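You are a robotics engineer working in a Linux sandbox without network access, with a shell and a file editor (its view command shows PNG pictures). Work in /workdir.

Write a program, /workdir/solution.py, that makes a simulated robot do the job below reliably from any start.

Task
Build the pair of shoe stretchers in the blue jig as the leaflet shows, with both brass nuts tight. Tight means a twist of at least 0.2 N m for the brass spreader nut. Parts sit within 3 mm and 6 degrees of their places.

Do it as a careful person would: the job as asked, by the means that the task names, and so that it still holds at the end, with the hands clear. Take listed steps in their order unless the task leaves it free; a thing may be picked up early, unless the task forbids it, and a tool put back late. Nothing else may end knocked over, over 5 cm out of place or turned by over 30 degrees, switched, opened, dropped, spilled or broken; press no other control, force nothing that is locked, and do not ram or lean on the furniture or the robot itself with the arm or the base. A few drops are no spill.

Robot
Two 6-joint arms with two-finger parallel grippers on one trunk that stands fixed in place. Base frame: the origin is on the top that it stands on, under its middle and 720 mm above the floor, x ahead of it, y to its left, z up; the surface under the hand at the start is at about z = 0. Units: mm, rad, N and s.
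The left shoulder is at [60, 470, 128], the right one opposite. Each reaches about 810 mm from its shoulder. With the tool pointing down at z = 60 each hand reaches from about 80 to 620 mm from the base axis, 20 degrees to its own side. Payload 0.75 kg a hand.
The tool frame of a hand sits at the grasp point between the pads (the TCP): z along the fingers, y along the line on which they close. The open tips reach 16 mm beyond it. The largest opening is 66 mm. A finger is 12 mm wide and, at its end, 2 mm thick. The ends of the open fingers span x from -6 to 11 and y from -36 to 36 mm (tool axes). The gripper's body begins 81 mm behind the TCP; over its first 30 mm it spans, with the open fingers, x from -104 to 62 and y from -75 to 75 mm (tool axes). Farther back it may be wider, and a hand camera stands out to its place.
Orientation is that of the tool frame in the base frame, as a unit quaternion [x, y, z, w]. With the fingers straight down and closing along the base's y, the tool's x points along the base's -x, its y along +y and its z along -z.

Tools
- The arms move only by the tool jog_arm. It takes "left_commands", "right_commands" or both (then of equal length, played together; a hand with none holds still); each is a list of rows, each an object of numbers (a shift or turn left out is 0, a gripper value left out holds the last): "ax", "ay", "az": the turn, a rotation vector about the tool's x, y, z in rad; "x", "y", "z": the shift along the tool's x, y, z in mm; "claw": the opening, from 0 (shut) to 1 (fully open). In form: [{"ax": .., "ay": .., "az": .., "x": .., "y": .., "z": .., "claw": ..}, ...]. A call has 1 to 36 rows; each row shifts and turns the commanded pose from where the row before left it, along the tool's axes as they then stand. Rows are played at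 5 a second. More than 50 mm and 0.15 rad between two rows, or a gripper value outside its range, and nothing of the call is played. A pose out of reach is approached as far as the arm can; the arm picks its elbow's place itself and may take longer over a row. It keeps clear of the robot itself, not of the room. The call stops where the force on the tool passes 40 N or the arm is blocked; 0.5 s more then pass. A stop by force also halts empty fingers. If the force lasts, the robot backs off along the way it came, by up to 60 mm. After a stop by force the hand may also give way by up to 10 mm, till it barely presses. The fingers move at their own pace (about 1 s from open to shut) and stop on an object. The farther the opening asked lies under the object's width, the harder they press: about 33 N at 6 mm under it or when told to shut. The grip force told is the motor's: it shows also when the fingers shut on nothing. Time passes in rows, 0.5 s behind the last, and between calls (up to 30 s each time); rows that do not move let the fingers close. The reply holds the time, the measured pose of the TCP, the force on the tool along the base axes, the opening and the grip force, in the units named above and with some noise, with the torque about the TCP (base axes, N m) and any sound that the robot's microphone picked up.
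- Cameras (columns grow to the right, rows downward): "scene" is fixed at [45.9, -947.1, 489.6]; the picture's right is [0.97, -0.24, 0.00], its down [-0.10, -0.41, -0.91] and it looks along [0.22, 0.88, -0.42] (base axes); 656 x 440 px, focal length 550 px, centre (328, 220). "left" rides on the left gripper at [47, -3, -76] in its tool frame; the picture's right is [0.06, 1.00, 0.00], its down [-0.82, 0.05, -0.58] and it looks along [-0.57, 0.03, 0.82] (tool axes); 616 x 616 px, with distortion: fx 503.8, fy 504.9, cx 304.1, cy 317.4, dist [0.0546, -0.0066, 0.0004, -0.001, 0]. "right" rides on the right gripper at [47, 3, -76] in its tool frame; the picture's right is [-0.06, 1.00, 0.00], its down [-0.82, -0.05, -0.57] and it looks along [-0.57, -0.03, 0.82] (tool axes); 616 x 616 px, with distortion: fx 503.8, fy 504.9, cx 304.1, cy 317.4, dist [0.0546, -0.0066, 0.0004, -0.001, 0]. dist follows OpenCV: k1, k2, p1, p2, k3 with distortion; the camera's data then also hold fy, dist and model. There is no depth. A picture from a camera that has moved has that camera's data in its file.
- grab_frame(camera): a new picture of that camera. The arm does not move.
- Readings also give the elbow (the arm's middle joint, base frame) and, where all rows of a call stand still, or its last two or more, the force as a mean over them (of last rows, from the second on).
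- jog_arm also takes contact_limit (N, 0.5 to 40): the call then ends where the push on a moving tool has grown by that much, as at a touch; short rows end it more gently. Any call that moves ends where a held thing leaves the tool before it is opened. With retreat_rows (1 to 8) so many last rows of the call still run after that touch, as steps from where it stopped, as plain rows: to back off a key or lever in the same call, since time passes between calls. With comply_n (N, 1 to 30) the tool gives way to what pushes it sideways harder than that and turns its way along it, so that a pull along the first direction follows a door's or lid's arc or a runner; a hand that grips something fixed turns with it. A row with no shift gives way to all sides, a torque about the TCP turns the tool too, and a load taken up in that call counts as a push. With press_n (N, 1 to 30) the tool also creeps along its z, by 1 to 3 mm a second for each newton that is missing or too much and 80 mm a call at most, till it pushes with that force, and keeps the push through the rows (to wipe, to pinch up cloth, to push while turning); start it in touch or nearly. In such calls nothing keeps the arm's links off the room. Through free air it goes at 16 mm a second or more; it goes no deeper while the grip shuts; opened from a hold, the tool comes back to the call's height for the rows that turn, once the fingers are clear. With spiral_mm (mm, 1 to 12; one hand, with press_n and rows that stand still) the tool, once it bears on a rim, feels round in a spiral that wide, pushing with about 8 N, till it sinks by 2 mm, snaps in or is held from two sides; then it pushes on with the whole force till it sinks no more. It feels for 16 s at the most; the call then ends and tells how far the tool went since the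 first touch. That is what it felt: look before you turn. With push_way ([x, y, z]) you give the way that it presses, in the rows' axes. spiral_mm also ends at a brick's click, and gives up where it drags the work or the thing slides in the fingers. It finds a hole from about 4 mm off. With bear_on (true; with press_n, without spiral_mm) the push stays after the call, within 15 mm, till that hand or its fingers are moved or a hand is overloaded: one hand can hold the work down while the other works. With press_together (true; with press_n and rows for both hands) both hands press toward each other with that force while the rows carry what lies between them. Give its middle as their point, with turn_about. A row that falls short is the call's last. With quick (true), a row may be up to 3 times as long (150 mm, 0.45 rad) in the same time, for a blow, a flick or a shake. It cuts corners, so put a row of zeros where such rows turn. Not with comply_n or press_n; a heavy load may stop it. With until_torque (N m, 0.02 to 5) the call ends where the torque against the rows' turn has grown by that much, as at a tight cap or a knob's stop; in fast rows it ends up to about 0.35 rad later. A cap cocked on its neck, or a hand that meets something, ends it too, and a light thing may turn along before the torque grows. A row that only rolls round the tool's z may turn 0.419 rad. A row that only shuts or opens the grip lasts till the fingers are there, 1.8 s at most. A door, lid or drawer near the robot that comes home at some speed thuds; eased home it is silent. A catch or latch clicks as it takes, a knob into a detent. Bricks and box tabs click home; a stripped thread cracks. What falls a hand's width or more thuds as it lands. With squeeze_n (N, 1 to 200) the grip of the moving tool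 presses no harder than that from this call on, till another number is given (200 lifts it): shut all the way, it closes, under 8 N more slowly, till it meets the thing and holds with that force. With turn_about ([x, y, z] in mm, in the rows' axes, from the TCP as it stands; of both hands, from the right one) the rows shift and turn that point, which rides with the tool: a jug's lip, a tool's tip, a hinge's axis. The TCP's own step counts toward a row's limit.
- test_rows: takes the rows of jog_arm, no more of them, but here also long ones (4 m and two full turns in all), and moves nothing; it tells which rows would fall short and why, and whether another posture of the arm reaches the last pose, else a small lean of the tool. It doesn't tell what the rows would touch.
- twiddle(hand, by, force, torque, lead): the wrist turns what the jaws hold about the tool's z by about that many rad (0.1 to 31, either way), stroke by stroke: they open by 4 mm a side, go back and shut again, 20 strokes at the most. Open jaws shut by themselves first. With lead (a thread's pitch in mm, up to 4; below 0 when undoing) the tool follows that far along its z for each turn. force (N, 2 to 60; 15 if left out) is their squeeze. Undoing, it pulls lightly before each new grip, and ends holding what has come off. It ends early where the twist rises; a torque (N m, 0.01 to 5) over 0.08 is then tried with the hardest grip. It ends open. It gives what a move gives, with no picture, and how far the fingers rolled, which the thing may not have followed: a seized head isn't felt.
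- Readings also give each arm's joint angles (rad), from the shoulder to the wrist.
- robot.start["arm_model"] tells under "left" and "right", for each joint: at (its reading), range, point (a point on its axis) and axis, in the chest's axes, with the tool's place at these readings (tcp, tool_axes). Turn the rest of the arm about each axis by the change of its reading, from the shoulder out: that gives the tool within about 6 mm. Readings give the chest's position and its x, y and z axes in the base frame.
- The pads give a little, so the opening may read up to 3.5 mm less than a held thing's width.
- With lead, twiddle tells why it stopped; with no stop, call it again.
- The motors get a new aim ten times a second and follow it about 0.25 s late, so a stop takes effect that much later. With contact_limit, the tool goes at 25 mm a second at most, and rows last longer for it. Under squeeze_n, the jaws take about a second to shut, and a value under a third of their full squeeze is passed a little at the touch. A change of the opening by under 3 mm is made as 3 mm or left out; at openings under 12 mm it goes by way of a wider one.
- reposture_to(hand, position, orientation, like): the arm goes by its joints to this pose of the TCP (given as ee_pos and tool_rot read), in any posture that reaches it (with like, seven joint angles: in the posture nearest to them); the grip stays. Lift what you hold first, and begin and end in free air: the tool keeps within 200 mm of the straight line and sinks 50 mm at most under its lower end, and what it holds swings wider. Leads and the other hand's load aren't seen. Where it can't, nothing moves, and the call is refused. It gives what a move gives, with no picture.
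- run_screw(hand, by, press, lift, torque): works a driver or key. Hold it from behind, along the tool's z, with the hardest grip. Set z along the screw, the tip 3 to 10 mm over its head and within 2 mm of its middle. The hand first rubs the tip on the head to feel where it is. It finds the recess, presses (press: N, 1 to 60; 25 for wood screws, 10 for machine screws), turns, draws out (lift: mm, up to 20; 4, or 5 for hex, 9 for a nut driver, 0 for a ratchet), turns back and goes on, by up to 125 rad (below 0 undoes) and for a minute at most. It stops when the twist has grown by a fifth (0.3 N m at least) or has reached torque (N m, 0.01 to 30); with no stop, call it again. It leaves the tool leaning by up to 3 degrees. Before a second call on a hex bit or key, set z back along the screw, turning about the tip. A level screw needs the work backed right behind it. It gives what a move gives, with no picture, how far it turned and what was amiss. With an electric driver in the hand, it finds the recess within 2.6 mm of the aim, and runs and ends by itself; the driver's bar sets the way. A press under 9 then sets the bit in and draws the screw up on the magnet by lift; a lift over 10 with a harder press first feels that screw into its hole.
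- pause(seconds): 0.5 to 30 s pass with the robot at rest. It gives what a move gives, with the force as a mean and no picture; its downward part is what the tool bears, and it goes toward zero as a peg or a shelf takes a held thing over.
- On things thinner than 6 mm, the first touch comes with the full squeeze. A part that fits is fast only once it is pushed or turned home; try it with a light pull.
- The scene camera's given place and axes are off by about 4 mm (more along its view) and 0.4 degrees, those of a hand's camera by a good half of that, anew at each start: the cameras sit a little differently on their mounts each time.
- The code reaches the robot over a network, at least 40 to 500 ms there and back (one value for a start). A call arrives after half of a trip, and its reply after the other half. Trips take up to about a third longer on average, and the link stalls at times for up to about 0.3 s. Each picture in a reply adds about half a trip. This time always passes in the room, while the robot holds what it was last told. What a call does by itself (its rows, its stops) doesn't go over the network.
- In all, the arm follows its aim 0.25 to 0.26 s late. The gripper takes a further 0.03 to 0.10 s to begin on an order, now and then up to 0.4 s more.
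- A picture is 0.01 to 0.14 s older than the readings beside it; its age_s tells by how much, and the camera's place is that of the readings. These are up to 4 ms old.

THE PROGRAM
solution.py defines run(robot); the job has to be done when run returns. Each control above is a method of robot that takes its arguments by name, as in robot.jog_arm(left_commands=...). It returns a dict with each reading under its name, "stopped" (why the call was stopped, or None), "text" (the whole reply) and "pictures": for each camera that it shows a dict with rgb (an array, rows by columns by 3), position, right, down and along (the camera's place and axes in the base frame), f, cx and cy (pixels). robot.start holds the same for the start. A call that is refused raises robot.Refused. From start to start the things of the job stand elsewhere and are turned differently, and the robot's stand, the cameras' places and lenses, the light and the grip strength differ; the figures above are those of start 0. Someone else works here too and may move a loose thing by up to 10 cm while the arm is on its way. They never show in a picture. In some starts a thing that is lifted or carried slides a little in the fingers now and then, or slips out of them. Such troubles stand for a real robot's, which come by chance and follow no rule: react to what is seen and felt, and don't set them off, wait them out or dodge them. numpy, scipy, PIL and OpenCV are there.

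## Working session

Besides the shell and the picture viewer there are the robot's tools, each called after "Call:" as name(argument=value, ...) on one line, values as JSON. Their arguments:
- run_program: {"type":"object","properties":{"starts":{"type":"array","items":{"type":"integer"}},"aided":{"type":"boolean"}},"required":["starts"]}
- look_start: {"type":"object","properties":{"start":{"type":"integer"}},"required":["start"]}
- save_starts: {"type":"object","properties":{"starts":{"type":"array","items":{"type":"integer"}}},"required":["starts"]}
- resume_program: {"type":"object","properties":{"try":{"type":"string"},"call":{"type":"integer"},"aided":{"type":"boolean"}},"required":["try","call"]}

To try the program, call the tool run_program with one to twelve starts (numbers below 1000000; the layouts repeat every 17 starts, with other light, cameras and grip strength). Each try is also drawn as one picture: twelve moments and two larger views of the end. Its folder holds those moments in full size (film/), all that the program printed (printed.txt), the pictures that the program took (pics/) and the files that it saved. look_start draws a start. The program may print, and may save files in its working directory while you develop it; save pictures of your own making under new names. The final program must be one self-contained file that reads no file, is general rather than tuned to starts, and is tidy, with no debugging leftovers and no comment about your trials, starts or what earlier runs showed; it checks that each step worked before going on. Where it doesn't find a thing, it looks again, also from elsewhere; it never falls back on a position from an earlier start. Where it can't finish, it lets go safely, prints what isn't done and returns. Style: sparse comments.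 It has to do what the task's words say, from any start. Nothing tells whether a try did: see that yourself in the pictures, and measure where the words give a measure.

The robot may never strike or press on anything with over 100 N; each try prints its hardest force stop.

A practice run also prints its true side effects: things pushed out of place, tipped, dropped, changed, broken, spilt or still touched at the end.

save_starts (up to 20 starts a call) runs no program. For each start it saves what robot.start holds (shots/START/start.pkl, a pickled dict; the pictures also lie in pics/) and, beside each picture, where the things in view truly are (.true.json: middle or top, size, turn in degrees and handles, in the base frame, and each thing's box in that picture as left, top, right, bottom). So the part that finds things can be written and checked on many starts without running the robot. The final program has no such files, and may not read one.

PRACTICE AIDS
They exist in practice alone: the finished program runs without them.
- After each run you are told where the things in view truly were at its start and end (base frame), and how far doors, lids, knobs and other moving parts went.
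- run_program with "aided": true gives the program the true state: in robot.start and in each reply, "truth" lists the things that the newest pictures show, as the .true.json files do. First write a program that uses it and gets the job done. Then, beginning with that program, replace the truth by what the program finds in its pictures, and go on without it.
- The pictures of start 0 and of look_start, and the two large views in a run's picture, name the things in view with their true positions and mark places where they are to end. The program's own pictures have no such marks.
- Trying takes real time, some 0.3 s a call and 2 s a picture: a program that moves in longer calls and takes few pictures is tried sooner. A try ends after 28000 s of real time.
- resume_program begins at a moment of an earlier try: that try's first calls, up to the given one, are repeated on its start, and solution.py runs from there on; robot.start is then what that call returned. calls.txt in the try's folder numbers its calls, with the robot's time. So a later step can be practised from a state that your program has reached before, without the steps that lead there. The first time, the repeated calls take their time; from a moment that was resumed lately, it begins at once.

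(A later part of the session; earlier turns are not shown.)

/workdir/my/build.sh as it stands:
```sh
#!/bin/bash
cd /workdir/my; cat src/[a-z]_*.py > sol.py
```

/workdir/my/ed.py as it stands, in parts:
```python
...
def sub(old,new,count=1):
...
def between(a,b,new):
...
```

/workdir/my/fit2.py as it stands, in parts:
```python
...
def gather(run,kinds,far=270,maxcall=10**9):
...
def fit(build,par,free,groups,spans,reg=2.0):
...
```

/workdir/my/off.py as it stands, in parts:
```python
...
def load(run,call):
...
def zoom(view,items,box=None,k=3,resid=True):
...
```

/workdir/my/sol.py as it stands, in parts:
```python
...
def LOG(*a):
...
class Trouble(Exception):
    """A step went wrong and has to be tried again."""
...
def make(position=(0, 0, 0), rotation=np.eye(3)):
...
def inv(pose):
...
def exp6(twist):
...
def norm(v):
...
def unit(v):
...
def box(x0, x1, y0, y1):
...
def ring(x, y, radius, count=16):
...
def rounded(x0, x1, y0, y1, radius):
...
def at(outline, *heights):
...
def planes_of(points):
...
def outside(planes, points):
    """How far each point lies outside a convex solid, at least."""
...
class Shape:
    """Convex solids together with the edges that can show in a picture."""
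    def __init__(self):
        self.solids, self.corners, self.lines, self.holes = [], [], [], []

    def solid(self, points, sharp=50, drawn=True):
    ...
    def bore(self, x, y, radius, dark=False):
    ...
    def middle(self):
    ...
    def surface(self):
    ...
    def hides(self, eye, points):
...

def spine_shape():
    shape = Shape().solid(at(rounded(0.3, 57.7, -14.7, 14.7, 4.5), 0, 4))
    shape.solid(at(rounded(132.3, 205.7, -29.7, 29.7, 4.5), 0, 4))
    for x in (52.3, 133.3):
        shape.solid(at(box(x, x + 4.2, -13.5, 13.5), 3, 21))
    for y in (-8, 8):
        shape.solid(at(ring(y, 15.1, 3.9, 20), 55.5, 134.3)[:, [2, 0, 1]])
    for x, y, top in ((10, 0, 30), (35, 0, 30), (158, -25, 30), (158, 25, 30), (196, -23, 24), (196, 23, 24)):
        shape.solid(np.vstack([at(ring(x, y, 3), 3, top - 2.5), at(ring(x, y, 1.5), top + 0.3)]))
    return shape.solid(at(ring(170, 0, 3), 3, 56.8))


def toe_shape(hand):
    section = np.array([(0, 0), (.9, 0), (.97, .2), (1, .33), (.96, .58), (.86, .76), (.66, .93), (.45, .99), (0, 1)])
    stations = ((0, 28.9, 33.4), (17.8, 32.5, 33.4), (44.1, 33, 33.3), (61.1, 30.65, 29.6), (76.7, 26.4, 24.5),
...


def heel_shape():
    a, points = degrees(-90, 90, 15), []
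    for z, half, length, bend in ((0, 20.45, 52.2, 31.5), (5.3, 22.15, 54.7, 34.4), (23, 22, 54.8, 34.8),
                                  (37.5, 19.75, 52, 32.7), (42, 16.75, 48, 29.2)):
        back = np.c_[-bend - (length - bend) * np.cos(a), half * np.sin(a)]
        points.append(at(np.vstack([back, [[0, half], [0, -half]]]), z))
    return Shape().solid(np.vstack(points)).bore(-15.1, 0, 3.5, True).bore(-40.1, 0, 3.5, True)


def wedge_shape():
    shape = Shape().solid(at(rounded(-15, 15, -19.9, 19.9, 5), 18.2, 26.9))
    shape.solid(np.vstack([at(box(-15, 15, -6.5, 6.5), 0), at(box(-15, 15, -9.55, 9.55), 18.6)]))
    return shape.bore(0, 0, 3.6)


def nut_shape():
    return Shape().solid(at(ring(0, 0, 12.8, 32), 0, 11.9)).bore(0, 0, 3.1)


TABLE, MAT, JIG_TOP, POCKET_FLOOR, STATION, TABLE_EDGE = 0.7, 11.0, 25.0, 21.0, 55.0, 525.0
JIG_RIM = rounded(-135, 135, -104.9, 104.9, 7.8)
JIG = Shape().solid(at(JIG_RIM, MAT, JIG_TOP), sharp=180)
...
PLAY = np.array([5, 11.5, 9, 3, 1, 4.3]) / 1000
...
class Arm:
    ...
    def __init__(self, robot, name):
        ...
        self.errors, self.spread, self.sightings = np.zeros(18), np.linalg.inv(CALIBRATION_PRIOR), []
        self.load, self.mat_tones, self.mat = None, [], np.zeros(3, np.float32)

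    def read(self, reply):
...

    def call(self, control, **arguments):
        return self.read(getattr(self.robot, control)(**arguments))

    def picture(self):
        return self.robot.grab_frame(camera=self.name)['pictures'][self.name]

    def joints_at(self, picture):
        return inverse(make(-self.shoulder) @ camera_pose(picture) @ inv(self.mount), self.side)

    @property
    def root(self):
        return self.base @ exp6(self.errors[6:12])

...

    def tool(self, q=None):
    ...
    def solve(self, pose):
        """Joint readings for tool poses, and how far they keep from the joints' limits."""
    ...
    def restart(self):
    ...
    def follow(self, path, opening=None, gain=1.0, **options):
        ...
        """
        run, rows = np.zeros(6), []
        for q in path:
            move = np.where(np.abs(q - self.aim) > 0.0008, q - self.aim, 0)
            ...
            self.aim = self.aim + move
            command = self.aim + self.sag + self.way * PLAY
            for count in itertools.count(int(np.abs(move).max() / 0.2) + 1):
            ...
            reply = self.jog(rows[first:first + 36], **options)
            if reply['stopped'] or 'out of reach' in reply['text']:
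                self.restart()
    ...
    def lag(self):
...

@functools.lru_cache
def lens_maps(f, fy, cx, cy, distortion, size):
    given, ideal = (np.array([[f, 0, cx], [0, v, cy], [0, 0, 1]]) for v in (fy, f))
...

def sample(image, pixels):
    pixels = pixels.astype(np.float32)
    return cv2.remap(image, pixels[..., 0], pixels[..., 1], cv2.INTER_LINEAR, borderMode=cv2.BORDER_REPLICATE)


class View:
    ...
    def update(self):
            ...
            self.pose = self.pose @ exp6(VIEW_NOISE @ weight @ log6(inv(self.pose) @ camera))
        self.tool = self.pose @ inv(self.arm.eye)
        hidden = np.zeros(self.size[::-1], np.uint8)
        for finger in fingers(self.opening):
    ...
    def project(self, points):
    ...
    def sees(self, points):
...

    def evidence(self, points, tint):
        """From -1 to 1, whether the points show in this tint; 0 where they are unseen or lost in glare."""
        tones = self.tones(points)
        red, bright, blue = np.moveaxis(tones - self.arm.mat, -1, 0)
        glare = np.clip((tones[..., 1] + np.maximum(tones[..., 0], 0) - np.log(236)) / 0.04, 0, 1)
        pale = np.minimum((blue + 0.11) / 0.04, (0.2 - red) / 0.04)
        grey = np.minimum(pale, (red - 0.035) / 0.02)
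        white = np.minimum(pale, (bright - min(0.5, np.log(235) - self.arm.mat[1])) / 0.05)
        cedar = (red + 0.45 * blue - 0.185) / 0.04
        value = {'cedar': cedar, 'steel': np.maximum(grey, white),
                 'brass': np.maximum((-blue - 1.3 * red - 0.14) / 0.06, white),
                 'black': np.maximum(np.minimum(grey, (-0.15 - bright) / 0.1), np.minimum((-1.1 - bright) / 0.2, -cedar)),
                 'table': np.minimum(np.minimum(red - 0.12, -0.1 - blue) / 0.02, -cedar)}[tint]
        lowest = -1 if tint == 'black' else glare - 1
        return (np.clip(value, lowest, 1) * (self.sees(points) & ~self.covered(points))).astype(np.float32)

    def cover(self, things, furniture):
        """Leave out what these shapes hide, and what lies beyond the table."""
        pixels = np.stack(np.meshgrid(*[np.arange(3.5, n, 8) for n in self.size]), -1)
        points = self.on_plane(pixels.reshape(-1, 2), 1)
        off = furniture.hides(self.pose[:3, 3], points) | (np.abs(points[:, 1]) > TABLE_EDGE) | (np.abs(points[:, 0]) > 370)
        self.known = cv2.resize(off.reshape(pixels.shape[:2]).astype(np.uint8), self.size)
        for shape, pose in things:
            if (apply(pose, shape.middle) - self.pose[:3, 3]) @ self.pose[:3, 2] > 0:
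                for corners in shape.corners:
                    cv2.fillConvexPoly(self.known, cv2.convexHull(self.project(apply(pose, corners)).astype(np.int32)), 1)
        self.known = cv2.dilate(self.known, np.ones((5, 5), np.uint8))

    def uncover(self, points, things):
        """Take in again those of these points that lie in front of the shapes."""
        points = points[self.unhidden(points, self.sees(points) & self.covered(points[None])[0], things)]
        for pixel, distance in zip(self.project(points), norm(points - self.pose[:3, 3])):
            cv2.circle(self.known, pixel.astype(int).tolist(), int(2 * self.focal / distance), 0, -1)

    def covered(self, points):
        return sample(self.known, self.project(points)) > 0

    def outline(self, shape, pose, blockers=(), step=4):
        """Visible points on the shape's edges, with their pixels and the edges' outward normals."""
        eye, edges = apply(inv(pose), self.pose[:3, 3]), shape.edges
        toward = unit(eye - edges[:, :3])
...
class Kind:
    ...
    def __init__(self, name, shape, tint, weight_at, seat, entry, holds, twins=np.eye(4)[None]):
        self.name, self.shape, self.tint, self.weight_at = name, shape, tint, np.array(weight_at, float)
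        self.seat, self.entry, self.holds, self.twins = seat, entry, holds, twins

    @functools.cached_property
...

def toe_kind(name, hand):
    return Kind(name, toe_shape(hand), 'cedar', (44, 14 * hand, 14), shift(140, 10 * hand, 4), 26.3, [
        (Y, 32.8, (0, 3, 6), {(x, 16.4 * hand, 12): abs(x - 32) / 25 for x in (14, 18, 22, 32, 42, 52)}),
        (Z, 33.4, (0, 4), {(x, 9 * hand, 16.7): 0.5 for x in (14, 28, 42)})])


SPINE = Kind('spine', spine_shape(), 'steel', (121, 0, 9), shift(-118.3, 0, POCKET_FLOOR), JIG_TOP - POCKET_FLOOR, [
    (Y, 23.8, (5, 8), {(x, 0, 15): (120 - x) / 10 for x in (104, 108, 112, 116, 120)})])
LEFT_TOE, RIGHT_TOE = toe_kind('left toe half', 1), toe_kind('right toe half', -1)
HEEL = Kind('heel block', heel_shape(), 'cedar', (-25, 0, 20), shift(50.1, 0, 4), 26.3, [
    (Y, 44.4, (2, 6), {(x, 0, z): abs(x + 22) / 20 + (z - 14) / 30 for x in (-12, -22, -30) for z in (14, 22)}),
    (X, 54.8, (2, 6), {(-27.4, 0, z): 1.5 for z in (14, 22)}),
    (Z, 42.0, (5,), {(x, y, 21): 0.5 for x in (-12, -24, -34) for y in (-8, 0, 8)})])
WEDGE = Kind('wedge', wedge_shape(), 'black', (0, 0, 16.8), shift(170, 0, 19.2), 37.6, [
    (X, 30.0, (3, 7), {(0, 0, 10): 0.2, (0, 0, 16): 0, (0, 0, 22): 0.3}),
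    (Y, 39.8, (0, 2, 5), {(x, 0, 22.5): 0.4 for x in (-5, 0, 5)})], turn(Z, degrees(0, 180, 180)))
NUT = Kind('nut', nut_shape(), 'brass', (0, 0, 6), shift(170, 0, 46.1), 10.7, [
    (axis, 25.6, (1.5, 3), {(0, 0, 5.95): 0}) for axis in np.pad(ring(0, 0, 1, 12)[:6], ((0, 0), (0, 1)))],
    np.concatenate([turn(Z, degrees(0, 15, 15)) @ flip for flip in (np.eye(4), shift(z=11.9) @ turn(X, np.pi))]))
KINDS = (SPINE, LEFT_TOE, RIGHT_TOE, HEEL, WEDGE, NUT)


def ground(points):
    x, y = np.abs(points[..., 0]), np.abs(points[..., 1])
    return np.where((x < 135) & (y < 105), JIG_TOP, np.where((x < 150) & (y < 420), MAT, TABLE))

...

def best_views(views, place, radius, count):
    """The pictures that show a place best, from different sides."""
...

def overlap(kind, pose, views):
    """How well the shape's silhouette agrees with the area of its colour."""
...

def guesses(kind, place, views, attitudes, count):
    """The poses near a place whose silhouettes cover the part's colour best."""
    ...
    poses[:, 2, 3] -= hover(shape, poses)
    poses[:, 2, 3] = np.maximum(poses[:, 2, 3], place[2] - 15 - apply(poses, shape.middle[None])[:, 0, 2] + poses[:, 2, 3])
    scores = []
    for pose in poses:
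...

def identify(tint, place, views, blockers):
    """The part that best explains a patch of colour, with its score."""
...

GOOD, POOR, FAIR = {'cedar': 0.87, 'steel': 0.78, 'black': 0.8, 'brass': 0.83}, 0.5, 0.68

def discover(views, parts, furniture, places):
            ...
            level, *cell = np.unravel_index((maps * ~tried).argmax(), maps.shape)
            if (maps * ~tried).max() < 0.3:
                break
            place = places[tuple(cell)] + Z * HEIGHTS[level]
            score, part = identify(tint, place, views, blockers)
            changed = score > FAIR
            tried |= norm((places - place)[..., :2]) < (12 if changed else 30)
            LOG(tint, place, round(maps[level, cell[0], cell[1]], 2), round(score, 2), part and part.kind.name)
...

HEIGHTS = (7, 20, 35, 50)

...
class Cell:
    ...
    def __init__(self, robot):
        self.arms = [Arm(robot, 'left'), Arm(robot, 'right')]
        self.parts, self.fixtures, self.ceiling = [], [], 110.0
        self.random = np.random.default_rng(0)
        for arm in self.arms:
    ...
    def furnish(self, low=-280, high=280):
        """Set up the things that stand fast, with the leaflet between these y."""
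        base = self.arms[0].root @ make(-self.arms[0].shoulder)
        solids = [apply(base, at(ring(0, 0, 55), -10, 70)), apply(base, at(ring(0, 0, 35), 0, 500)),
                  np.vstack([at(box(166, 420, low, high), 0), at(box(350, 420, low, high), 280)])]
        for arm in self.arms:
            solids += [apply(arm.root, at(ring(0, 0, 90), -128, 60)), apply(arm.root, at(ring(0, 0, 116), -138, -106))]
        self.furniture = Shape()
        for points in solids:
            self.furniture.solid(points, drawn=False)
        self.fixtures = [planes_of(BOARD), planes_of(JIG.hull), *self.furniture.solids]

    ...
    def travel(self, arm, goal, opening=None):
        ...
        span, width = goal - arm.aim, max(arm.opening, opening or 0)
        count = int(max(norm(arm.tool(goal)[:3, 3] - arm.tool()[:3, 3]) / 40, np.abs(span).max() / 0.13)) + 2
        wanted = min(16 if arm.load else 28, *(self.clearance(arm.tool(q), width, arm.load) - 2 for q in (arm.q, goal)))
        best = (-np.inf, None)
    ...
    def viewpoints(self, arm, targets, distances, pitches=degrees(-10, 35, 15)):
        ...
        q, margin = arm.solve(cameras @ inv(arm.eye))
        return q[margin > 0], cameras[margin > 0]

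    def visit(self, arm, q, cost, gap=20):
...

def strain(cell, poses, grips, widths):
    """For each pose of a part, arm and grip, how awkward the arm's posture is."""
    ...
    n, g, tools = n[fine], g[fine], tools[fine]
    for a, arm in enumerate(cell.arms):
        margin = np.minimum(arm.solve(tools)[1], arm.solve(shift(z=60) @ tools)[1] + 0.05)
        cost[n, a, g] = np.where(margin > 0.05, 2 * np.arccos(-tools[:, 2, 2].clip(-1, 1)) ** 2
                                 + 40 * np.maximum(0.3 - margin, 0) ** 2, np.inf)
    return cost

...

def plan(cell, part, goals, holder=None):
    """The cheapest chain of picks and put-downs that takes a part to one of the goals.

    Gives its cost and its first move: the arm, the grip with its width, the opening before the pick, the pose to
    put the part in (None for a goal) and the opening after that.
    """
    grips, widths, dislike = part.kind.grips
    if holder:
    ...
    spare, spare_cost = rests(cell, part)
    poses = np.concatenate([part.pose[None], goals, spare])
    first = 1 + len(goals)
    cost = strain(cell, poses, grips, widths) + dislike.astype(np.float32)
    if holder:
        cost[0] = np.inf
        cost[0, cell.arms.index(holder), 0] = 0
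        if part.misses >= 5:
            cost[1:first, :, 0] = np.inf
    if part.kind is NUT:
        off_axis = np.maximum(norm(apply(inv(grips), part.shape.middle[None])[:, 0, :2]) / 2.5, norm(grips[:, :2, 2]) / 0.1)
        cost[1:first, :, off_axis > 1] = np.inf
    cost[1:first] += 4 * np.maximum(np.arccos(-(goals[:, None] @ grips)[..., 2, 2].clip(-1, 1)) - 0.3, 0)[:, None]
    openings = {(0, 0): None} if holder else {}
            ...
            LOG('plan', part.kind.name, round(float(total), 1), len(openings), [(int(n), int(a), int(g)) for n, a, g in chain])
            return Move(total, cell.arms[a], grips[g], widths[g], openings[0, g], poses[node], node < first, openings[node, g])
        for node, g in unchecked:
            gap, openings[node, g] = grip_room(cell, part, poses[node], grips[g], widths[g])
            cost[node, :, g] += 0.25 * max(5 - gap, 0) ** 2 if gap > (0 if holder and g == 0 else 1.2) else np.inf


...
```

View /workdir/my/o.png

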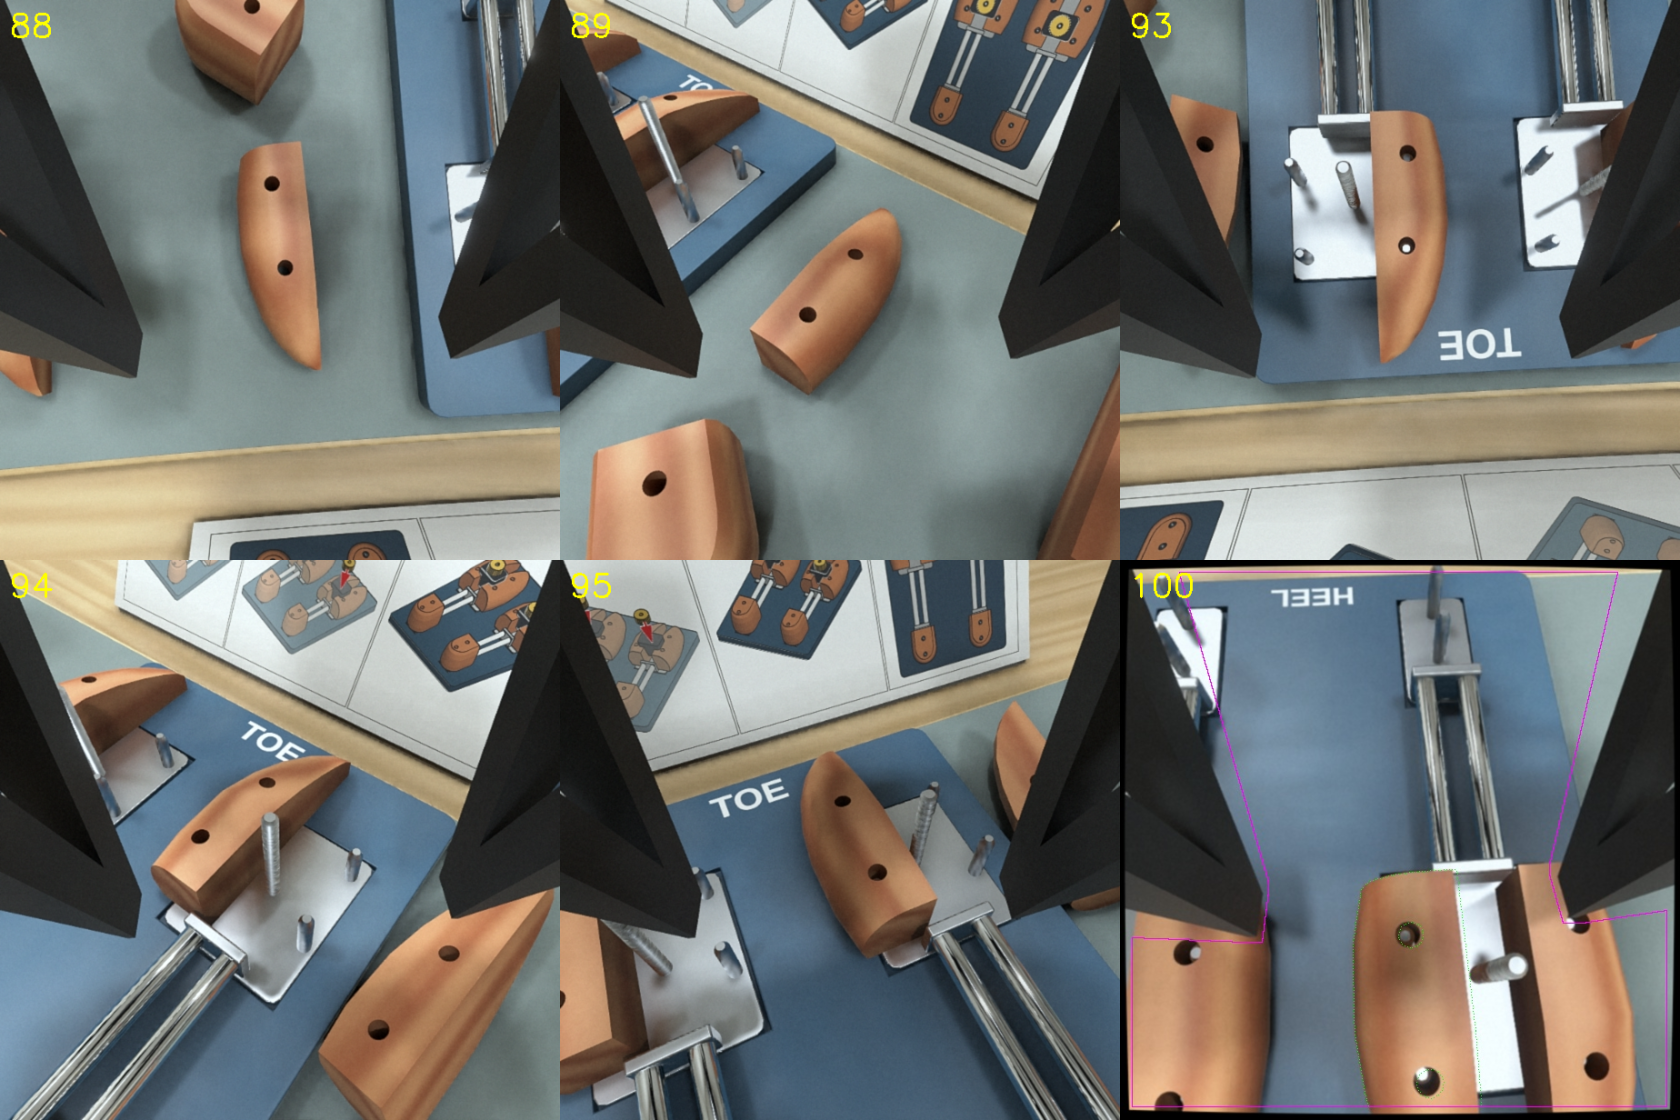

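```bash
cd /workdir/my
cat > t17.py <<'EOF'
from fit2 import *
def heel(p):
    a,points=degrees(-90,90,15),[]
    for i,z in enumerate((0,p['z1'],p['z2'],p['z3'],p['z4'])):
        half,length,bend,front=(p[k+str(i)] for k in 'wlbf')
        back=np.c_[-bend-(length-bend)*np.cos(a),half*np.sin(a)]
        points.append(at(np.vstack([back,[[0,front],[0,-front]]]),z))
    return Shape().solid(np.vstack(points)).bore(p['h0'],0,p['r'],True).bore(p['h1'],0,p['r'],True)
hp=dict(h0=-15.1,h1=-40.1,r=3.5)
for i,(z,w,l,b) in enumerate(((0,20.45,52.2,31.5),(5.3,22.15,54.7,34.4),(23,22,54.8,34.8),(37.5,19.75,52,32.7),(42,16.75,48,29.2))):
    hp.update({f'z{i}':z,f'w{i}':w,f'l{i}':l,f'b{i}':b,f'f{i}':w})
hp.pop('z0')
def wedge(p):
    s=Shape().solid(at(rounded(-p['x'],p['x'],-p['y'],p['y'],p['r']),p['z0'],p['z1']))
    s.solid(np.vstack([at(box(-p['sx'],p['sx'],-p['a'],p['a']),0),at(box(-p['sx'],p['sx'],-p['b'],p['b']),p['z0']+.4)]))
    return s.bore(0,0,p['h'])
wp=dict(x=15,y=19.9,r=5,z0=18.2,z1=26.9,sx=15,a=6.5,b=9.55,h=3.6)
def nut(p): return Shape().solid(at(ring(0,0,p['r'],32),0,p['h'])).bore(0,0,p['b'])
np_=dict(r=12.8,h=11.9,b=3.1)
G=[]
for s in (0,3,5,6,7,10): G+=gather(f'018_start{s}',[HEEL,WEDGE,NUT],maxcall=560)
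for kind,build,par in ((HEEL,heel,hp),(WEDGE,wedge,wp),(NUT,nut,np_)):
    H=[g for g in G if g['kind'] is kind]
    for g in H:
        lev=abs(g['pose'][2,2])>.998; low=apply(g['pose'],kind.shape.hull)[:,2].min()
        z=25.8 if g['station'] and kind is HEEL else 11 if abs(low-11)<1.5 else None
        g['fix']=lev and z and g['pose'][2,2]>0
        if g['fix']: g['pose']=shift(*g['pose'][:2,3],z)@turn(Z,np.arctan2(g['pose'][1,0],g['pose'][0,0]))
        g['prior']=stiffness(3,3,0.003,.0001,.0001,.05) if g['fix'] else stiffness(3,3,1,.03,.03,.05)
    print(kind.name,len(H),sum(bool(g['fix']) for g in H),sum(len(g['views']) for g in H))
    fit(build,par,[],H,(4,3)); fit(build,par,list(par),H,(4,4,3,3,2.5,2.5),reg=1)
    if kind is WEDGE: print([g['pose'][2,3].round(1) for g in H if g['station']])
    if kind is HEEL:
        cv2.imwrite('a.png',np.hstack([zoom(x['views'][0][0],[(build(par),x['pose'])],(130,150,500,560),2) for x in (H[0],[g for g in H if g['station']][0])]))
EOF
time python t17.py
```

```text
heel block 19 16 26
med 0.368 inl 0.805 
med 0.14 inl 0.977 h0=-15.07(0.03) h1=-40.08(0.04) r=3.50(0.02) w0=20.54(0.11) l0=52.55(0.16) b0=30.39(0.53) f0=19.83(0.12) z1=5.15(0.20) w1=22.80(0.09) l1=54.63(0.07) b1=32.47(0.33) f1=22.00(0.07) z2=27.38(0.32) w2=22.51(0.06) l2=54.32(0.12) b2=31.84(0.26) f2=21.54(0.05) z3=38.28(0.12) w3=20.26(0.06) l3=51.84(0.09) b3=30.34(0.22) f3=19.38(0.07) z4=42.31(0.04) w4=17.10(0.02) l4=48.02(0.28) b4=27.99(0.33) f4=16.34(0.03)
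wedge 11 5 12
med 0.211 inl 0.866 
med 0.161 inl 0.901 x=15.06(0.02) y=20.02(0.04) r=5.08(0.09) z0=17.96(0.17) z1=26.85(0.13) sx=15.09(0.08) a=6.72(0.18) b=9.33(0.32) h=3.82(0.04)
[np.float64(40.5), np.float64(40.3), np.float64(39.2), np.float64(40.3), np.float64(40.4)]
nut 7 5 10
med 0.493 inl 0.787 
med 0.378 inl 0.804 r=12.84(0.04) h=12.06(0.16) b=3.28(0.04)
real	0m13.379s
user	0m12.615s
sys	0m0.306s
```

View /workdir/my/a.png

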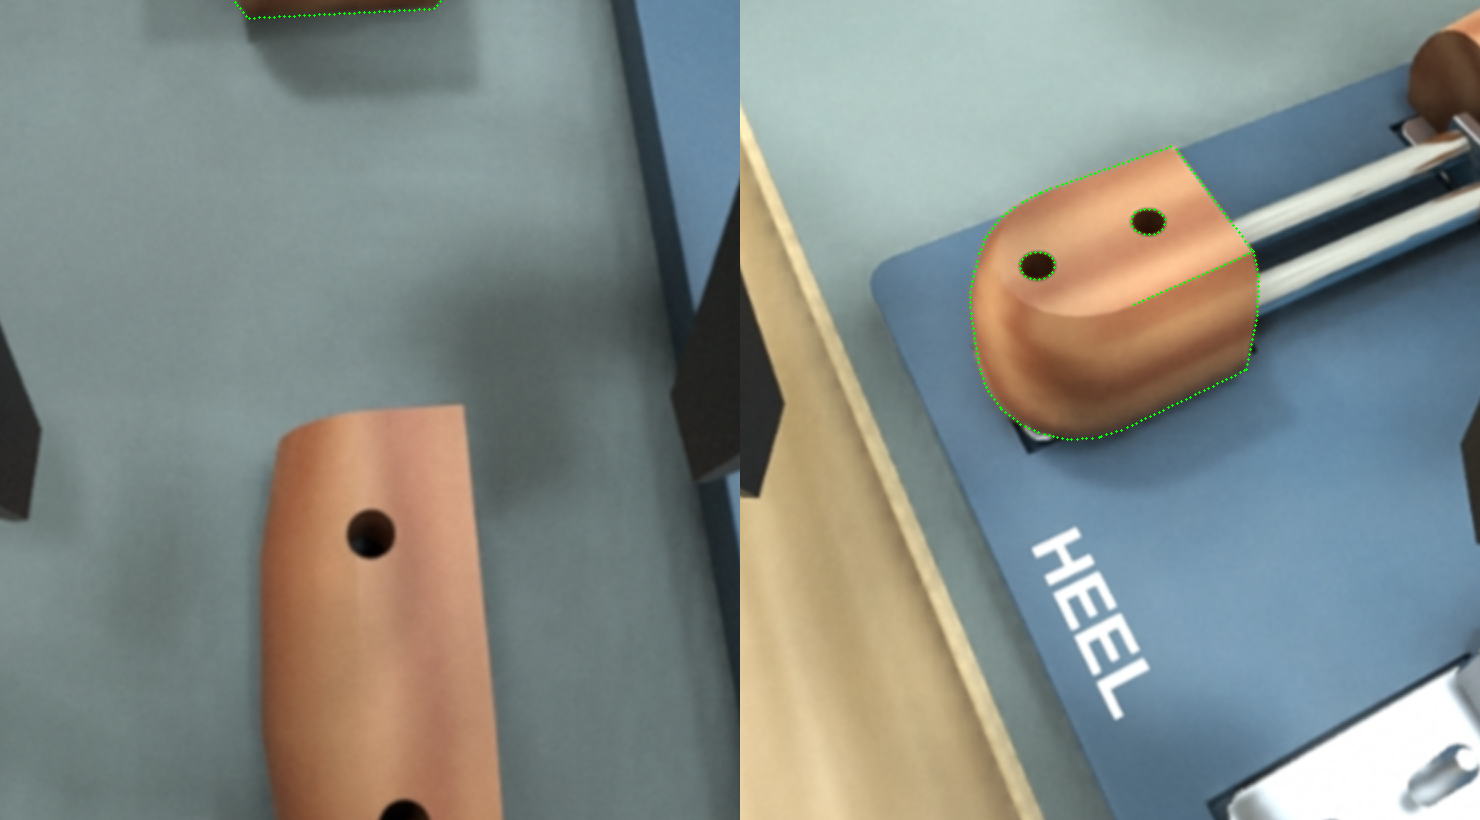

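```bash
cd /workdir/my; cp -r src src_018; cat ed.py; cat > e1.py <<'EOF'
from ed import *
between('def spine_shape():','def toe_shape','''def spine_shape():
    shape = Shape().solid(at(rounded(0, 57.85, -14.7, 14.7, 4.3), 0, 4))
    shape.solid(at(rounded(132.2, 205.8, -29.7, 29.7, 4.3), 0, 4))
    for x in (51.7, 133.4):
        shape.solid(at(box(x, x + 4.5, -13.85, 13.85), 3, 20.9))
    for y in (-8.53, 8.53):
        shape.solid(at(ring(y, 14.9, 4.55, 20), 54.7, 134.4)[:, [2, 0, 1]])
    for x, y, top in ((9.8, 0, 30.5), (34.8, 0, 30.5), (157.9, -25, 30.5), (157.9, 25, 30.5), (196, -23, 24.3),
                      (196, 23, 24.3)):
        shape.solid(np.vstack([at(ring(x, y, 3), 3, top - 3.1), at(ring(x, y, 1.6), top)]))
    return shape.solid(np.vstack([at(ring(170, 0, 3), 3, 55.9), at(ring(170, 0, 2), 57.4)]))


''')
between('def heel_shape():','TABLE, MAT, JIG_TOP','''def heel_shape():
    a, points = degrees(-90, 90, 15), []
    for z, half, length, bend in ((0, 20.55, 52.55, 30.4), (5.15, 22.8, 54.65, 32.5), (27.4, 22.5, 54.3, 31.85),
                                  (38.3, 20.25, 51.85, 30.35), (42.3, 17.1, 48, 28)):
        back = np.c_[-bend - (length - bend) * np.cos(a), half * np.sin(a)]
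        points.append(at(np.vstack([back, [[0, half - 0.8], [0, 0.8 - half]]]), z))
    return Shape().solid(np.vstack(points)).bore(-15.1, 0, 3.5, True).bore(-40.1, 0, 3.5, True)


def wedge_shape():
    shape = Shape().solid(at(rounded(-15, 15, -20, 20, 5), 18, 26.9))
    shape.solid(np.vstack([at(box(-15, 15, -6.65, 6.65), 0), at(box(-15, 15, -9.45, 9.45), 18.4)]))
    return shape.bore(0, 0, 3.8)


def nut_shape():
    return Shape().solid(at(ring(0, 0, 12.85, 32), 0, 12)).bore(0, 0, 3.3)


''')
sub('25.0, 21.0, 55.0','25.0, 21.8, 55.0')
sub("self.solids, self.corners, self.lines, self.holes = [], [], [], []","self.solids, self.corners, self.lines, self.holes, self.tint = [], [], [], [], None")

# arm
sub('''    def call(self, control, **arguments):
        return self.read(getattr(self.robot, control)(**arguments))
''','''    def call(self, control, **arguments):
        try:
            return self.read(getattr(self.robot, control)(**arguments))
        except self.robot.Refused as refusal:
            self.restart()
            raise Trouble(f'the robot refused a move: {refusal}')

    @property
    def dropped(self):
        return self.load and self.opening < self.width - 6
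''')
sub("self.load, self.mat_tones, self.mat = None, [], np.zeros(3, np.float32)","self.load, self.width, self.mat_tones, self.mat = None, 0.0, [], np.zeros(3, np.float32)")
sub("        run, rows = np.zeros(6), []\n","        run, rows, start = np.zeros(6), [], self.command\n")
sub("command = self.aim + self.sag + self.way * PLAY","command = self.aim + self.sag + self.way * PLAY - DROOP * np.sin(self.aim[1] + 0.2)")
sub("SWAY = ","DROOP = np.array([0, 18, 0, 0, 0, 0]) / 1000\nSWAY = ")
between("            if reply['stopped'] or 'out of reach'","    @property\n    def lag",'''            if reply['stopped'] and 'contact_limit' in options and not self.dropped:
                line = np.linspace(start, self.command, 100)
                self.restart()
                self.command = line[norm((self.tool(line) - self.tool())[:, :3, 3]).argmin()]
                LOG('touch')
                return
            if reply['stopped']:
                self.restart()
                raise Trouble(f'the {self.name} arm was stopped on its way')
            if self.dropped:
                raise Trouble(f'the {self.load.kind.name} has slipped out')
        LOG('arrived', self.name, gain, self.lag.round(1), *(v.round(4).tolist() for v in (self.q, self.command - self.q, run)))
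        if 'out of reach' in reply['text']:
            short = norm(self.lag) > 6 or f'row {len(rows) - first}:' in reply['text']
            LOG('short', short, [line for line in reply['text'].split('\\n') if 'out of reach' in line])
            if short:
                self.restart()
                raise Trouble(f'the {self.name} arm does not reach that far')
        elif gain and norm(self.lag) > 18:
            self.sag = np.zeros(6)
            raise Trouble(f'the {self.name} arm is held up by something')
        else:
            self.sag = np.clip(self.sag + gain * np.clip(np.abs(run) / 0.008, 0, 1) * (self.aim - self.q), -0.05, 0.05)
        self.approaches *= gain < 1

''')

# vision
between("    def evidence(self, points, tint):","    def outline(",'''    def evidence(self, points, tint):
        """From -1 to 1, whether the points show in this tint; 0 where the picture cannot tell."""
        tones, behind = self.tones(points), sample(self.known, self.project(points), cv2.INTER_NEAREST)
        red, bright, blue = np.moveaxis(tones - self.arm.mat, -1, 0)
        glare = np.clip((tones[..., 1] + np.maximum(tones[..., 0], 0) - np.log(236)) / 0.04, 0, 1)
        pale = np.minimum((blue + 0.11) / 0.04, (0.2 - red) / 0.04)
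        grey = np.minimum(pale, (red - 0.035) / 0.02)
        white = np.where(behind, -1, np.minimum(pale, (bright - min(0.5, np.log(235) - self.arm.mat[1])) / 0.05))
        cedar = (red + 0.45 * blue - 0.185) / 0.04
        value = {'cedar': cedar, 'steel': np.maximum(grey, white),
                 'brass': np.maximum((-blue - 1.3 * red - 0.14) / 0.06, white),
                 'black': np.maximum(np.minimum(grey, (-0.15 - bright) / 0.1),
                                     np.minimum((-1.1 - bright) / 0.2, -cedar)),
                 'table': np.minimum(np.minimum(red - 0.12, -0.1 - blue) / 0.02, -cedar)}[tint]
        telling = self.shows(points) & np.isin(behind, [0] + [TINTS.index(t) + 1 for t in CONTRASTS.get(tint, ())])
        return (np.clip(value, -1 if tint == 'black' else glare - 1, 1) * telling).astype(np.float32)

    def cover(self, things, furniture):
        """Note the tint and the distance of known things in the picture. What lies beyond the table counts as hidden."""
        eye, cells = self.pose[:3, 3], np.array(self.size) // 4
        if self.screened[0] is not furniture:
            pixels = np.stack(np.meshgrid(*[np.arange(3.5, n, 8) for n in self.size]), -1)
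            points = self.on_plane(pixels.reshape(-1, 2), 1)
            off = furniture.hides(eye, points) | (np.abs(points[:, :2]) > (370, TABLE_EDGE)).any(1)
            self.screened = furniture, cv2.resize(off.reshape(pixels.shape[:2]).astype(np.uint8), self.size)
        self.known, nearest = self.screened[1] * np.uint8(9), np.full(cells[::-1], 1e3, np.float32)
        for shape, pose in sorted(things, key=lambda thing: TINTS.index(thing[0].tint)):
            points = apply(pose, shape.surface)
            spots = (self.project(points) // 4).astype(int)
            inside = ((spots >= 0) & (spots < cells)).all(1) & ((points - eye) @ self.pose[:3, 2] > 5)
            if inside.any():
                np.minimum.at(nearest, tuple(spots[inside].T[::-1]), norm(points[inside] - eye).astype(np.float32))
                for corners in shape.corners:
                    outline = cv2.convexHull(self.project(apply(pose, corners)).astype(np.int32))
                    cv2.fillConvexPoly(self.known, outline, TINTS.index(shape.tint) + 1)
        self.known = cv2.dilate(self.known, np.ones((5, 5), np.uint8))
        nearest = cv2.resize(cv2.erode(nearest, np.ones((5, 5))), self.size, interpolation=cv2.INTER_NEAREST)
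        self.clear = np.where(self.known == 0, 1e4, np.where(self.known == 9, 0, nearest)).astype(np.float32)

    def shows(self, points):
        """Whether the points lie in the picture with nothing known in front of them."""
        clear = sample(self.clear, self.project(points), cv2.INTER_NEAREST)
        return self.sees(points) & (norm(points - self.pose[:3, 3]) < clear)

''')
sub('''def sample(image, pixels):
    pixels = pixels.astype(np.float32)
    return cv2.remap(image, pixels[..., 0], pixels[..., 1], cv2.INTER_LINEAR, borderMode=cv2.BORDER_REPLICATE)
''','''def sample(image, pixels, method=cv2.INTER_LINEAR):
    pixels = pixels.astype(np.float32)
    return cv2.remap(image, pixels[..., 0], pixels[..., 1], method, borderMode=cv2.BORDER_REPLICATE)
''')
sub('''@functools.lru_cache
def lens_maps''','''TINTS = ('steel', 'cedar', 'black', 'brass')
CONTRASTS = {'cedar': ('steel', 'black'), 'black': ('cedar', 'brass'), 'brass': ('steel', 'cedar', 'black')}


@functools.lru_cache
def lens_maps''')
sub("        self.tool = self.pose @ inv(self.arm.eye)\n","        self.tool, self.screened = self.pose @ inv(self.arm.eye), (None, None)\n")

# kinds
sub("        self.seat, self.entry, self.holds, self.twins = seat, entry, holds, twins\n","        self.seat, self.entry, self.holds, self.twins, shape.tint = seat, entry, holds, twins, tint\n")
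between("def toe_kind(","KINDS = (",'''def toe_kind(name, hand):
    return Kind(name, toe_shape(hand), 'cedar', (44, 14 * hand, 14), shift(140, 10 * hand, 4), 26.5, [
        (Y, 32.8, (0, 3, 6), {(x, 16.4 * hand, 12): abs(x - 32) / 25 for x in (14, 18, 22, 32, 42, 52)}),
        (Z, 33.4, (0, 4), {(x, 9 * hand, 16.7): 0.5 for x in (14, 28, 42)}),
        (unit(hand * Y - Z), 44.3, (4, 8), {(x, 15 * hand, 17.8): 2 for x in (20, 32, 44)}),
        (unit(hand * Y + Z), 37.7, (5, 9), {(x, 13.5 * hand, 13.1): 3 for x in (20, 32, 44)})])


SPINE = Kind('spine', spine_shape(), 'steel', (121, 0, 9), shift(-118.3, 0, POCKET_FLOOR), JIG_TOP - POCKET_FLOOR, [
    (Y, 26.1, (5, 8), {(x, 0, 15): (120 - x) / 10 for x in (80, 92, 104, 108, 112, 116, 120)}),
    (Z, 9.1, (11, 15), {(x, 0, 14.9): 3 + (116 - x) / 10 for x in (96, 106, 116)})])
LEFT_TOE, RIGHT_TOE = toe_kind('left toe half', 1), toe_kind('right toe half', -1)
HEEL = Kind('heel block', heel_shape(), 'cedar', (-25, 0, 20), shift(49.9, 0, 4), 26.5, [
    (Y, 45.2, (2, 6), {(x, 0, z): abs(x + 22) / 20 + (z - 14) / 30 for x in (-12, -22, -30) for z in (14, 22)}),
    (X, 54.6, (2, 6), {(-27.3, 0, z): 1.5 for z in (14, 22)}),
    (Z, 42.3, (5,), {(x, y, 21.1): 0.5 for x in (-12, -24, -34) for y in (-8, 0, 8)})])
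WEDGE = Kind('wedge', wedge_shape(), 'black', (0, 0, 16.8), shift(170, 0, 18.6), 38.8, [
    (X, 30.0, (3, 7), {(0, 0, 10): 0.2, (0, 0, 16): 0, (0, 0, 22): 0.3}),
    (Y, 40.0, (0, 2, 5), {(x, 0, 22.5): 0.4 for x in (-5, 0, 5)}),
    (Z, 26.9, (3, 7), {(x, 0, 13.45): 1.5 for x in (-8, 0, 8)})], turn(Z, degrees(0, 180, 180)))
NUT = Kind('nut', nut_shape(), 'brass', (0, 0, 6), shift(170, 0, 45.5), 11.9, [
    *((axis, 25.4, (1.5, 3), {(0, 0, 6): 0}) for axis in at(ring(0, 0, 1, 12)[:6], 0)),
    (Z, 12.0, (-3, 2), {(0, 0, 6): 2})],
    np.concatenate([turn(Z, degrees(0, 15, 15)) @ flip for flip in (np.eye(4), shift(z=12) @ turn(X, np.pi))]))
''')
between("def best_views(","def overlap(",'''def best_views(views, points, count):
    """The pictures that show these points best, from different sides, and the share that the second best shows."""
    ways = np.array([view.pose[:3, 3] - points.mean(0) for view in views]).reshape(-1, 3)
    shown = np.array([view.shows(points[None]).mean() for view in views]) * (unit(ways)[:, 2] > 0.5)
    worth, chosen = shown ** 2 * (shown > 0.2) / np.sqrt(norm(ways) + 100), []
    while len(chosen) < count and worth.any():
        i = worth.argmax()
        chosen.append(views[i])
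        worth = worth * np.minimum(1, 0.3 + 2 * norm(unit(ways) - unit(ways[i])))
        worth[i] = 0
    return chosen, np.sort(np.r_[0, 0, shown])[-2]


''')
sub('''    poses[:, 2, 3] = np.maximum(poses[:, 2, 3], place[2] - 15 - apply(poses, shape.middle[None])[:, 0, 2] + poses[:, 2, 3])
''','''    poses = np.concatenate([shift(z=lift) @ poses for lift in lifts])
    below = place[2] - apply(poses, shape.middle[None])[:, 0, 2]
    if len(lifts) > 1:
        poses = poses[np.argsort(np.abs(below - 3))[:3 * len(attitudes)]]
    else:
        poses[:, 2, 3] += np.maximum(below - 15, 0)
''')
sub("def guesses(kind, place, views, attitudes, count):","def guesses(kind, place, views, attitudes, lifts, count):")
between("def identify(","GOOD, POOR, FAIR",'''def sunk(kind, pose, blockers):
    """How far a part in this pose would reach into the ground or into other things, beyond what its holes allow."""
    points, depths = apply(pose, kind.shape.surface[::3]), [0, -hover(kind.shape, pose) - 1 - 3 * (kind is SPINE)]
    for shape, place in blockers:
        local = apply(inv(place), points)
        if norm(local - shape.middle).min() < shape.radius:
            depths += [-outside(planes, local).min() - 3 for planes in shape.solids]
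    return max(depths)


def identify(tint, place, views, blockers):
    """The part that best explains a patch of colour, with its score."""
    kinds = [kind for kind in KINDS if kind.tint == tint]
    around = at(ring(0, 0, kinds[0].shape.radius, 12), 0)
    views = best_views(views, place + np.vstack([around * 0.8, around * 0.3]), 4)[0]
    piled = tint != 'steel' and (np.abs(place[:2]) < (140, 125)).all()
    random, best, found = np.random.default_rng(len(blockers)), (0.0, None), []
    for stage in range(3 if views else 0):
        earlier, found = found, []
        for kind in kinds:
            if stage == 1:
                near = [pose for _, pose, other in earlier[:4] if other is kind]
                attitudes = [exp6(np.c_[np.zeros((100, 3)), random.normal(0, 0.05 if kind is SPINE else 0.22, (100, 3))])
                             @ pose for pose in near]
            elif stage == 2 and kind is not SPINE:
                attitudes = [make(rotation=Rotation.random(200 if kind is NUT else 1000, random).as_matrix())]
            else:
                attitudes = [turn(Z, degrees(0, 355, 5 if kind is SPINE else 10)) @ pose
                             for pose, _ in (kind.stances[:1] if kind is SPINE and stage == 0 else kind.stances[:6])]
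            if attitudes:
                attitudes = make(rotation=np.concatenate(attitudes)[:, :3, :3])
                lifts = np.arange(0, 57, 7.0) if piled else [0.0]
                found += [(*guess, kind) for guess in guesses(kind, place, views[:3], attitudes, lifts, 4)]
        found.sort(key=lambda guess: -guess[0])
        for cover, pose, kind in found:
            if cover > max(0.8 * found[0][0], 100):
                pose, score = refine(kind, pose, views, blockers)
                best = max(best, (score - 0.02 * sunk(kind, pose, blockers), Part(kind, pose)), key=lambda pair: pair[0])
        if best[0] > GOOD[tint] or best[0] < POOR - 0.1 * piled:
            break
    return best


''')
sub("            changed = score > FAIR\n","""            changed = score > FAIR and (score > GOOD[tint] or sum(other.kind is part.kind for other in parts) < 2)
""")
sub("""            if (maps * ~tried).max() < 0.3:
""","""            complete = all(sum(part.kind is kind for part in parts) >= 2 for kind in KINDS if kind.tint == tint)
            if (maps * ~tried).max() < (0.55 if complete else 0.3):
""")
sub("HEIGHTS = (7, 20, 35, 50)","HEIGHTS = (7, 17, 28, 39, 50)")

# cell
sub("        self.parts, self.fixtures, self.ceiling = [], [], 110.0\n","        self.parts, self.fixtures, self.ceiling, self.failures = [], [], 110.0, []\n")
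sub("solids += [apply(arm.root, at(ring(0, 0, 90), -128, 60)), apply(arm.root, at(ring(0, 0, 116), -138, -106))]",
    "solids += [apply(arm.root, at(ring(0, 0, 90), -128, 60)), apply(arm.root, at(ring(0, 0, 116), -138, -106))]\n            margins.append(planes_of(apply(arm.root, at(ring(0, 0, 110, 24), -50, 60))))")
sub("        base = self.arms[0].root @ make(-self.arms[0].shoulder)\n","        base, margins = self.arms[0].root @ make(-self.arms[0].shoulder), []\n")
sub("planes_of(JIG.hull), *self.furniture.solids]","planes_of(JIG.hull), *self.furniture.solids, *margins]")
sub("        return q[margin > 0], cameras[margin > 0]\n","        fine = (margin > 0) & (q[:, 2] > 0.58)\n        return q[fine], cameras[fine]\n")
sub("        count = int(max(norm(arm.tool(goal)[:3, 3] - arm.tool()[:3, 3]) / 40, np.abs(span).max() / 0.13)) + 2\n",
    "        distance = norm(arm.tool(goal)[:3, 3] - arm.tool()[:3, 3])\n        count = int(max(distance / (25 if arm.load else 40), np.abs(span).max() / 0.13)) + 2\n")

# plan
sub('''    for a, arm in enumerate(cell.arms):
        margin = np.minimum(arm.solve(tools)[1], arm.solve(shift(z=60) @ tools)[1] + 0.05)
        cost[n, a, g] = np.where(margin > 0.05, 2 * np.arccos(-tools[:, 2, 2].clip(-1, 1)) ** 2
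                                 + 40 * np.maximum(0.3 - margin, 0) ** 2, np.inf)
''','''    awkward = 2 * np.arccos(-tools[:, 2, 2].clip(-1, 1)) ** 2
    for failed in cell.failures:
        near = np.exp(-(norm(tools[:, :3, 3] - failed[:3, 3]) / 20) ** 2)
        awkward += near * (0.5 + 3 * np.exp(-2 * ((tools - failed)[:, :3, :3] ** 2).sum((1, 2))))
    for a, arm in enumerate(cell.arms):
        margin = np.minimum(arm.solve(tools)[1], arm.solve(shift(z=60) @ tools)[1] + 0.05)
        cost[n, a, g] = np.where(margin > 0.05, awkward + 40 * np.maximum(0.3 - margin, 0) ** 2, np.inf)
''')
sub("def plan(cell, part, goals, holder=None):","def plan(cell, part, goals, holder=None, least_gap=1.2):")
sub('''    """The cheapest chain of picks and put-downs that takes a part to one of the goals.

    Gives its cost and its first move: the arm, the grip with its width, the opening before the pick, the pose to
    put the part in (None for a goal) and the opening after that.
    """
''','''    """The first move of the cheapest chain of picks and put-downs that takes a part to a goal, or with none, aside."""
''')
sub('''    poses = np.concatenate([part.pose[None], goals, spare])
    first = 1 + len(goals)
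    cost = strain(cell, poses, grips, widths) + dislike.astype(np.float32)
''','''    aside = goals is None
    goals = spare[np.argsort(spare_cost)[:80]] if aside else goals
    poses, first = np.concatenate([part.pose[None], goals, spare]), 1 + len(goals)
    cost = strain(cell, poses, grips) + dislike.astype(np.float32)
''')
sub("def strain(cell, poses, grips, widths):","def strain(cell, poses, grips):")
sub("        if part.misses >= 5:\n","        if part.misses >= 5 and not aside:\n")
sub('''    if part.kind is NUT:
        off_axis = np.maximum(norm(apply(inv(grips), part.shape.middle[None])[:, 0, :2]) / 2.5, norm(grips[:, :2, 2]) / 0.1)
        cost[1:first, :, off_axis > 1] = np.inf
''','''    if part.kind is NUT and not aside:
        cost[1:first, :, norm(grips[:, :2, 2]) > 0.3] = np.inf
''')
sub("poses[node], node < first, openings[node, g])","poses[node],\n                        node < first and not aside, openings[node, g])")
sub('''            cost[node, :, g] += 0.25 * max(5 - gap, 0) ** 2 if gap > (0 if holder and g == 0 else 1.2) else np.inf
''','''            needed = least_gap if node == 0 or holder and g == 0 and node >= first else 0 if holder and g == 0 else 1.2
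            cost[node, :, g] += 0.25 * max(5 - gap, 0) ** 2 if gap > needed else np.inf
''')
EOF
python e1.py && ./build.sh && python -c "
from sol import *
for k in KINDS: print(k.name,len(k.grips[0]),np.unique(k.grips[1],return_counts=True),[round(t,2) for _,t in k.stances])
import numpy; print(numpy.__version__)
s=LEFT_TOE.shape.surface; s=s[np.abs(s[:,0]-32)<6]
for ax in (unit(Y-Z),unit(Y+Z)):
    d=s@ax; print(np.ptp(d),s[d.argmax()],s[d.argmin()],(d.max()+d.min())/2)
print(np.array([0,15,17.8])@unit(Y-Z),np.array([0,13.5,13.1])@unit(Y+Z))
"
```

```text
import glob
def sub(old,new,count=1):
    hits=[p for p in sorted(glob.glob('/workdir/my/src/*.py')) if old in open(p).read()]
    assert len(hits)==1, (hits,old[:80])
    s=open(hits[0]).read(); assert count==0 or s.count(old)==count,(s.count(old),old[:80]); open(hits[0],'w').write(s.replace(old,new))
def between(a,b,new):
    hits=[p for p in sorted(glob.glob('/workdir/my/src/*.py')) if a in open(p).read()]
    assert len(hits)==1,(hits,a)
    s=open(hits[0]).read(); assert s.count(a)==1,a; i=s.index(a); j=s.index(b,i+len(a)) if b else len(s); open(hits[0],'w').write(s[:i]+new+s[j:])
spine 358 (array([ 9.1, 26.1]), array([ 74, 284])) [np.float64(1.26), np.float64(0.29), np.float64(0.29), np.float64(0.06)]
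left toe half 1531 (array([32.8, 33.4, 37.7, 44.3]), array([822, 275, 274, 160])) [np.float64(0.79), np.float64(0.79), np.float64(0.19), np.float64(0.12), np.float64(0.31)]
right toe half 1531 (array([32.8, 33.4, 37.7, 44.3]), array([822, 275, 274, 160])) [np.float64(0.79), np.float64(0.79), np.float64(0.19), np.float64(0.12), np.float64(0.31)]
heel block 1200 (array([42.3, 45.2, 54.6]), array([432, 576, 192])) [np.float64(0.8), np.float64(0.65), np.float64(0.31), np.float64(0.31), np.float64(0.67), np.float64(0.02), np.float64(0.02)]
wedge 1008 (array([26.9, 30. , 40. ]), array([288, 288, 432])) [np.float64(0.98), np.float64(0.59), np.float64(0.59), np.float64(0.56), np.float64(0.56), np.float64(0.38)]
nut 672 (array([12. , 25.4]), array([ 96, 576])) [np.float64(1.13), np.float64(1.13), np.float64(0.1), np.float64(0.1), np.float64(0.1), np.float64(0.1), np.float64(0.1), np.float64(0.1), np.float64(0.1), np.float64(0.1), np.float64(0.1), np.float64(0.1)]
2.3.5
44.50100765956695 [36.58571429 29.57142857  0.        ] [27.6625  0.     33.3625] -1.3403461575527142
37.281161213764676 [36.58571429 28.25714286 25.32971429] [27.27407407  0.86333333  0.        ] 19.25104946130672
-1.9798989873223338 18.809040379562163
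```

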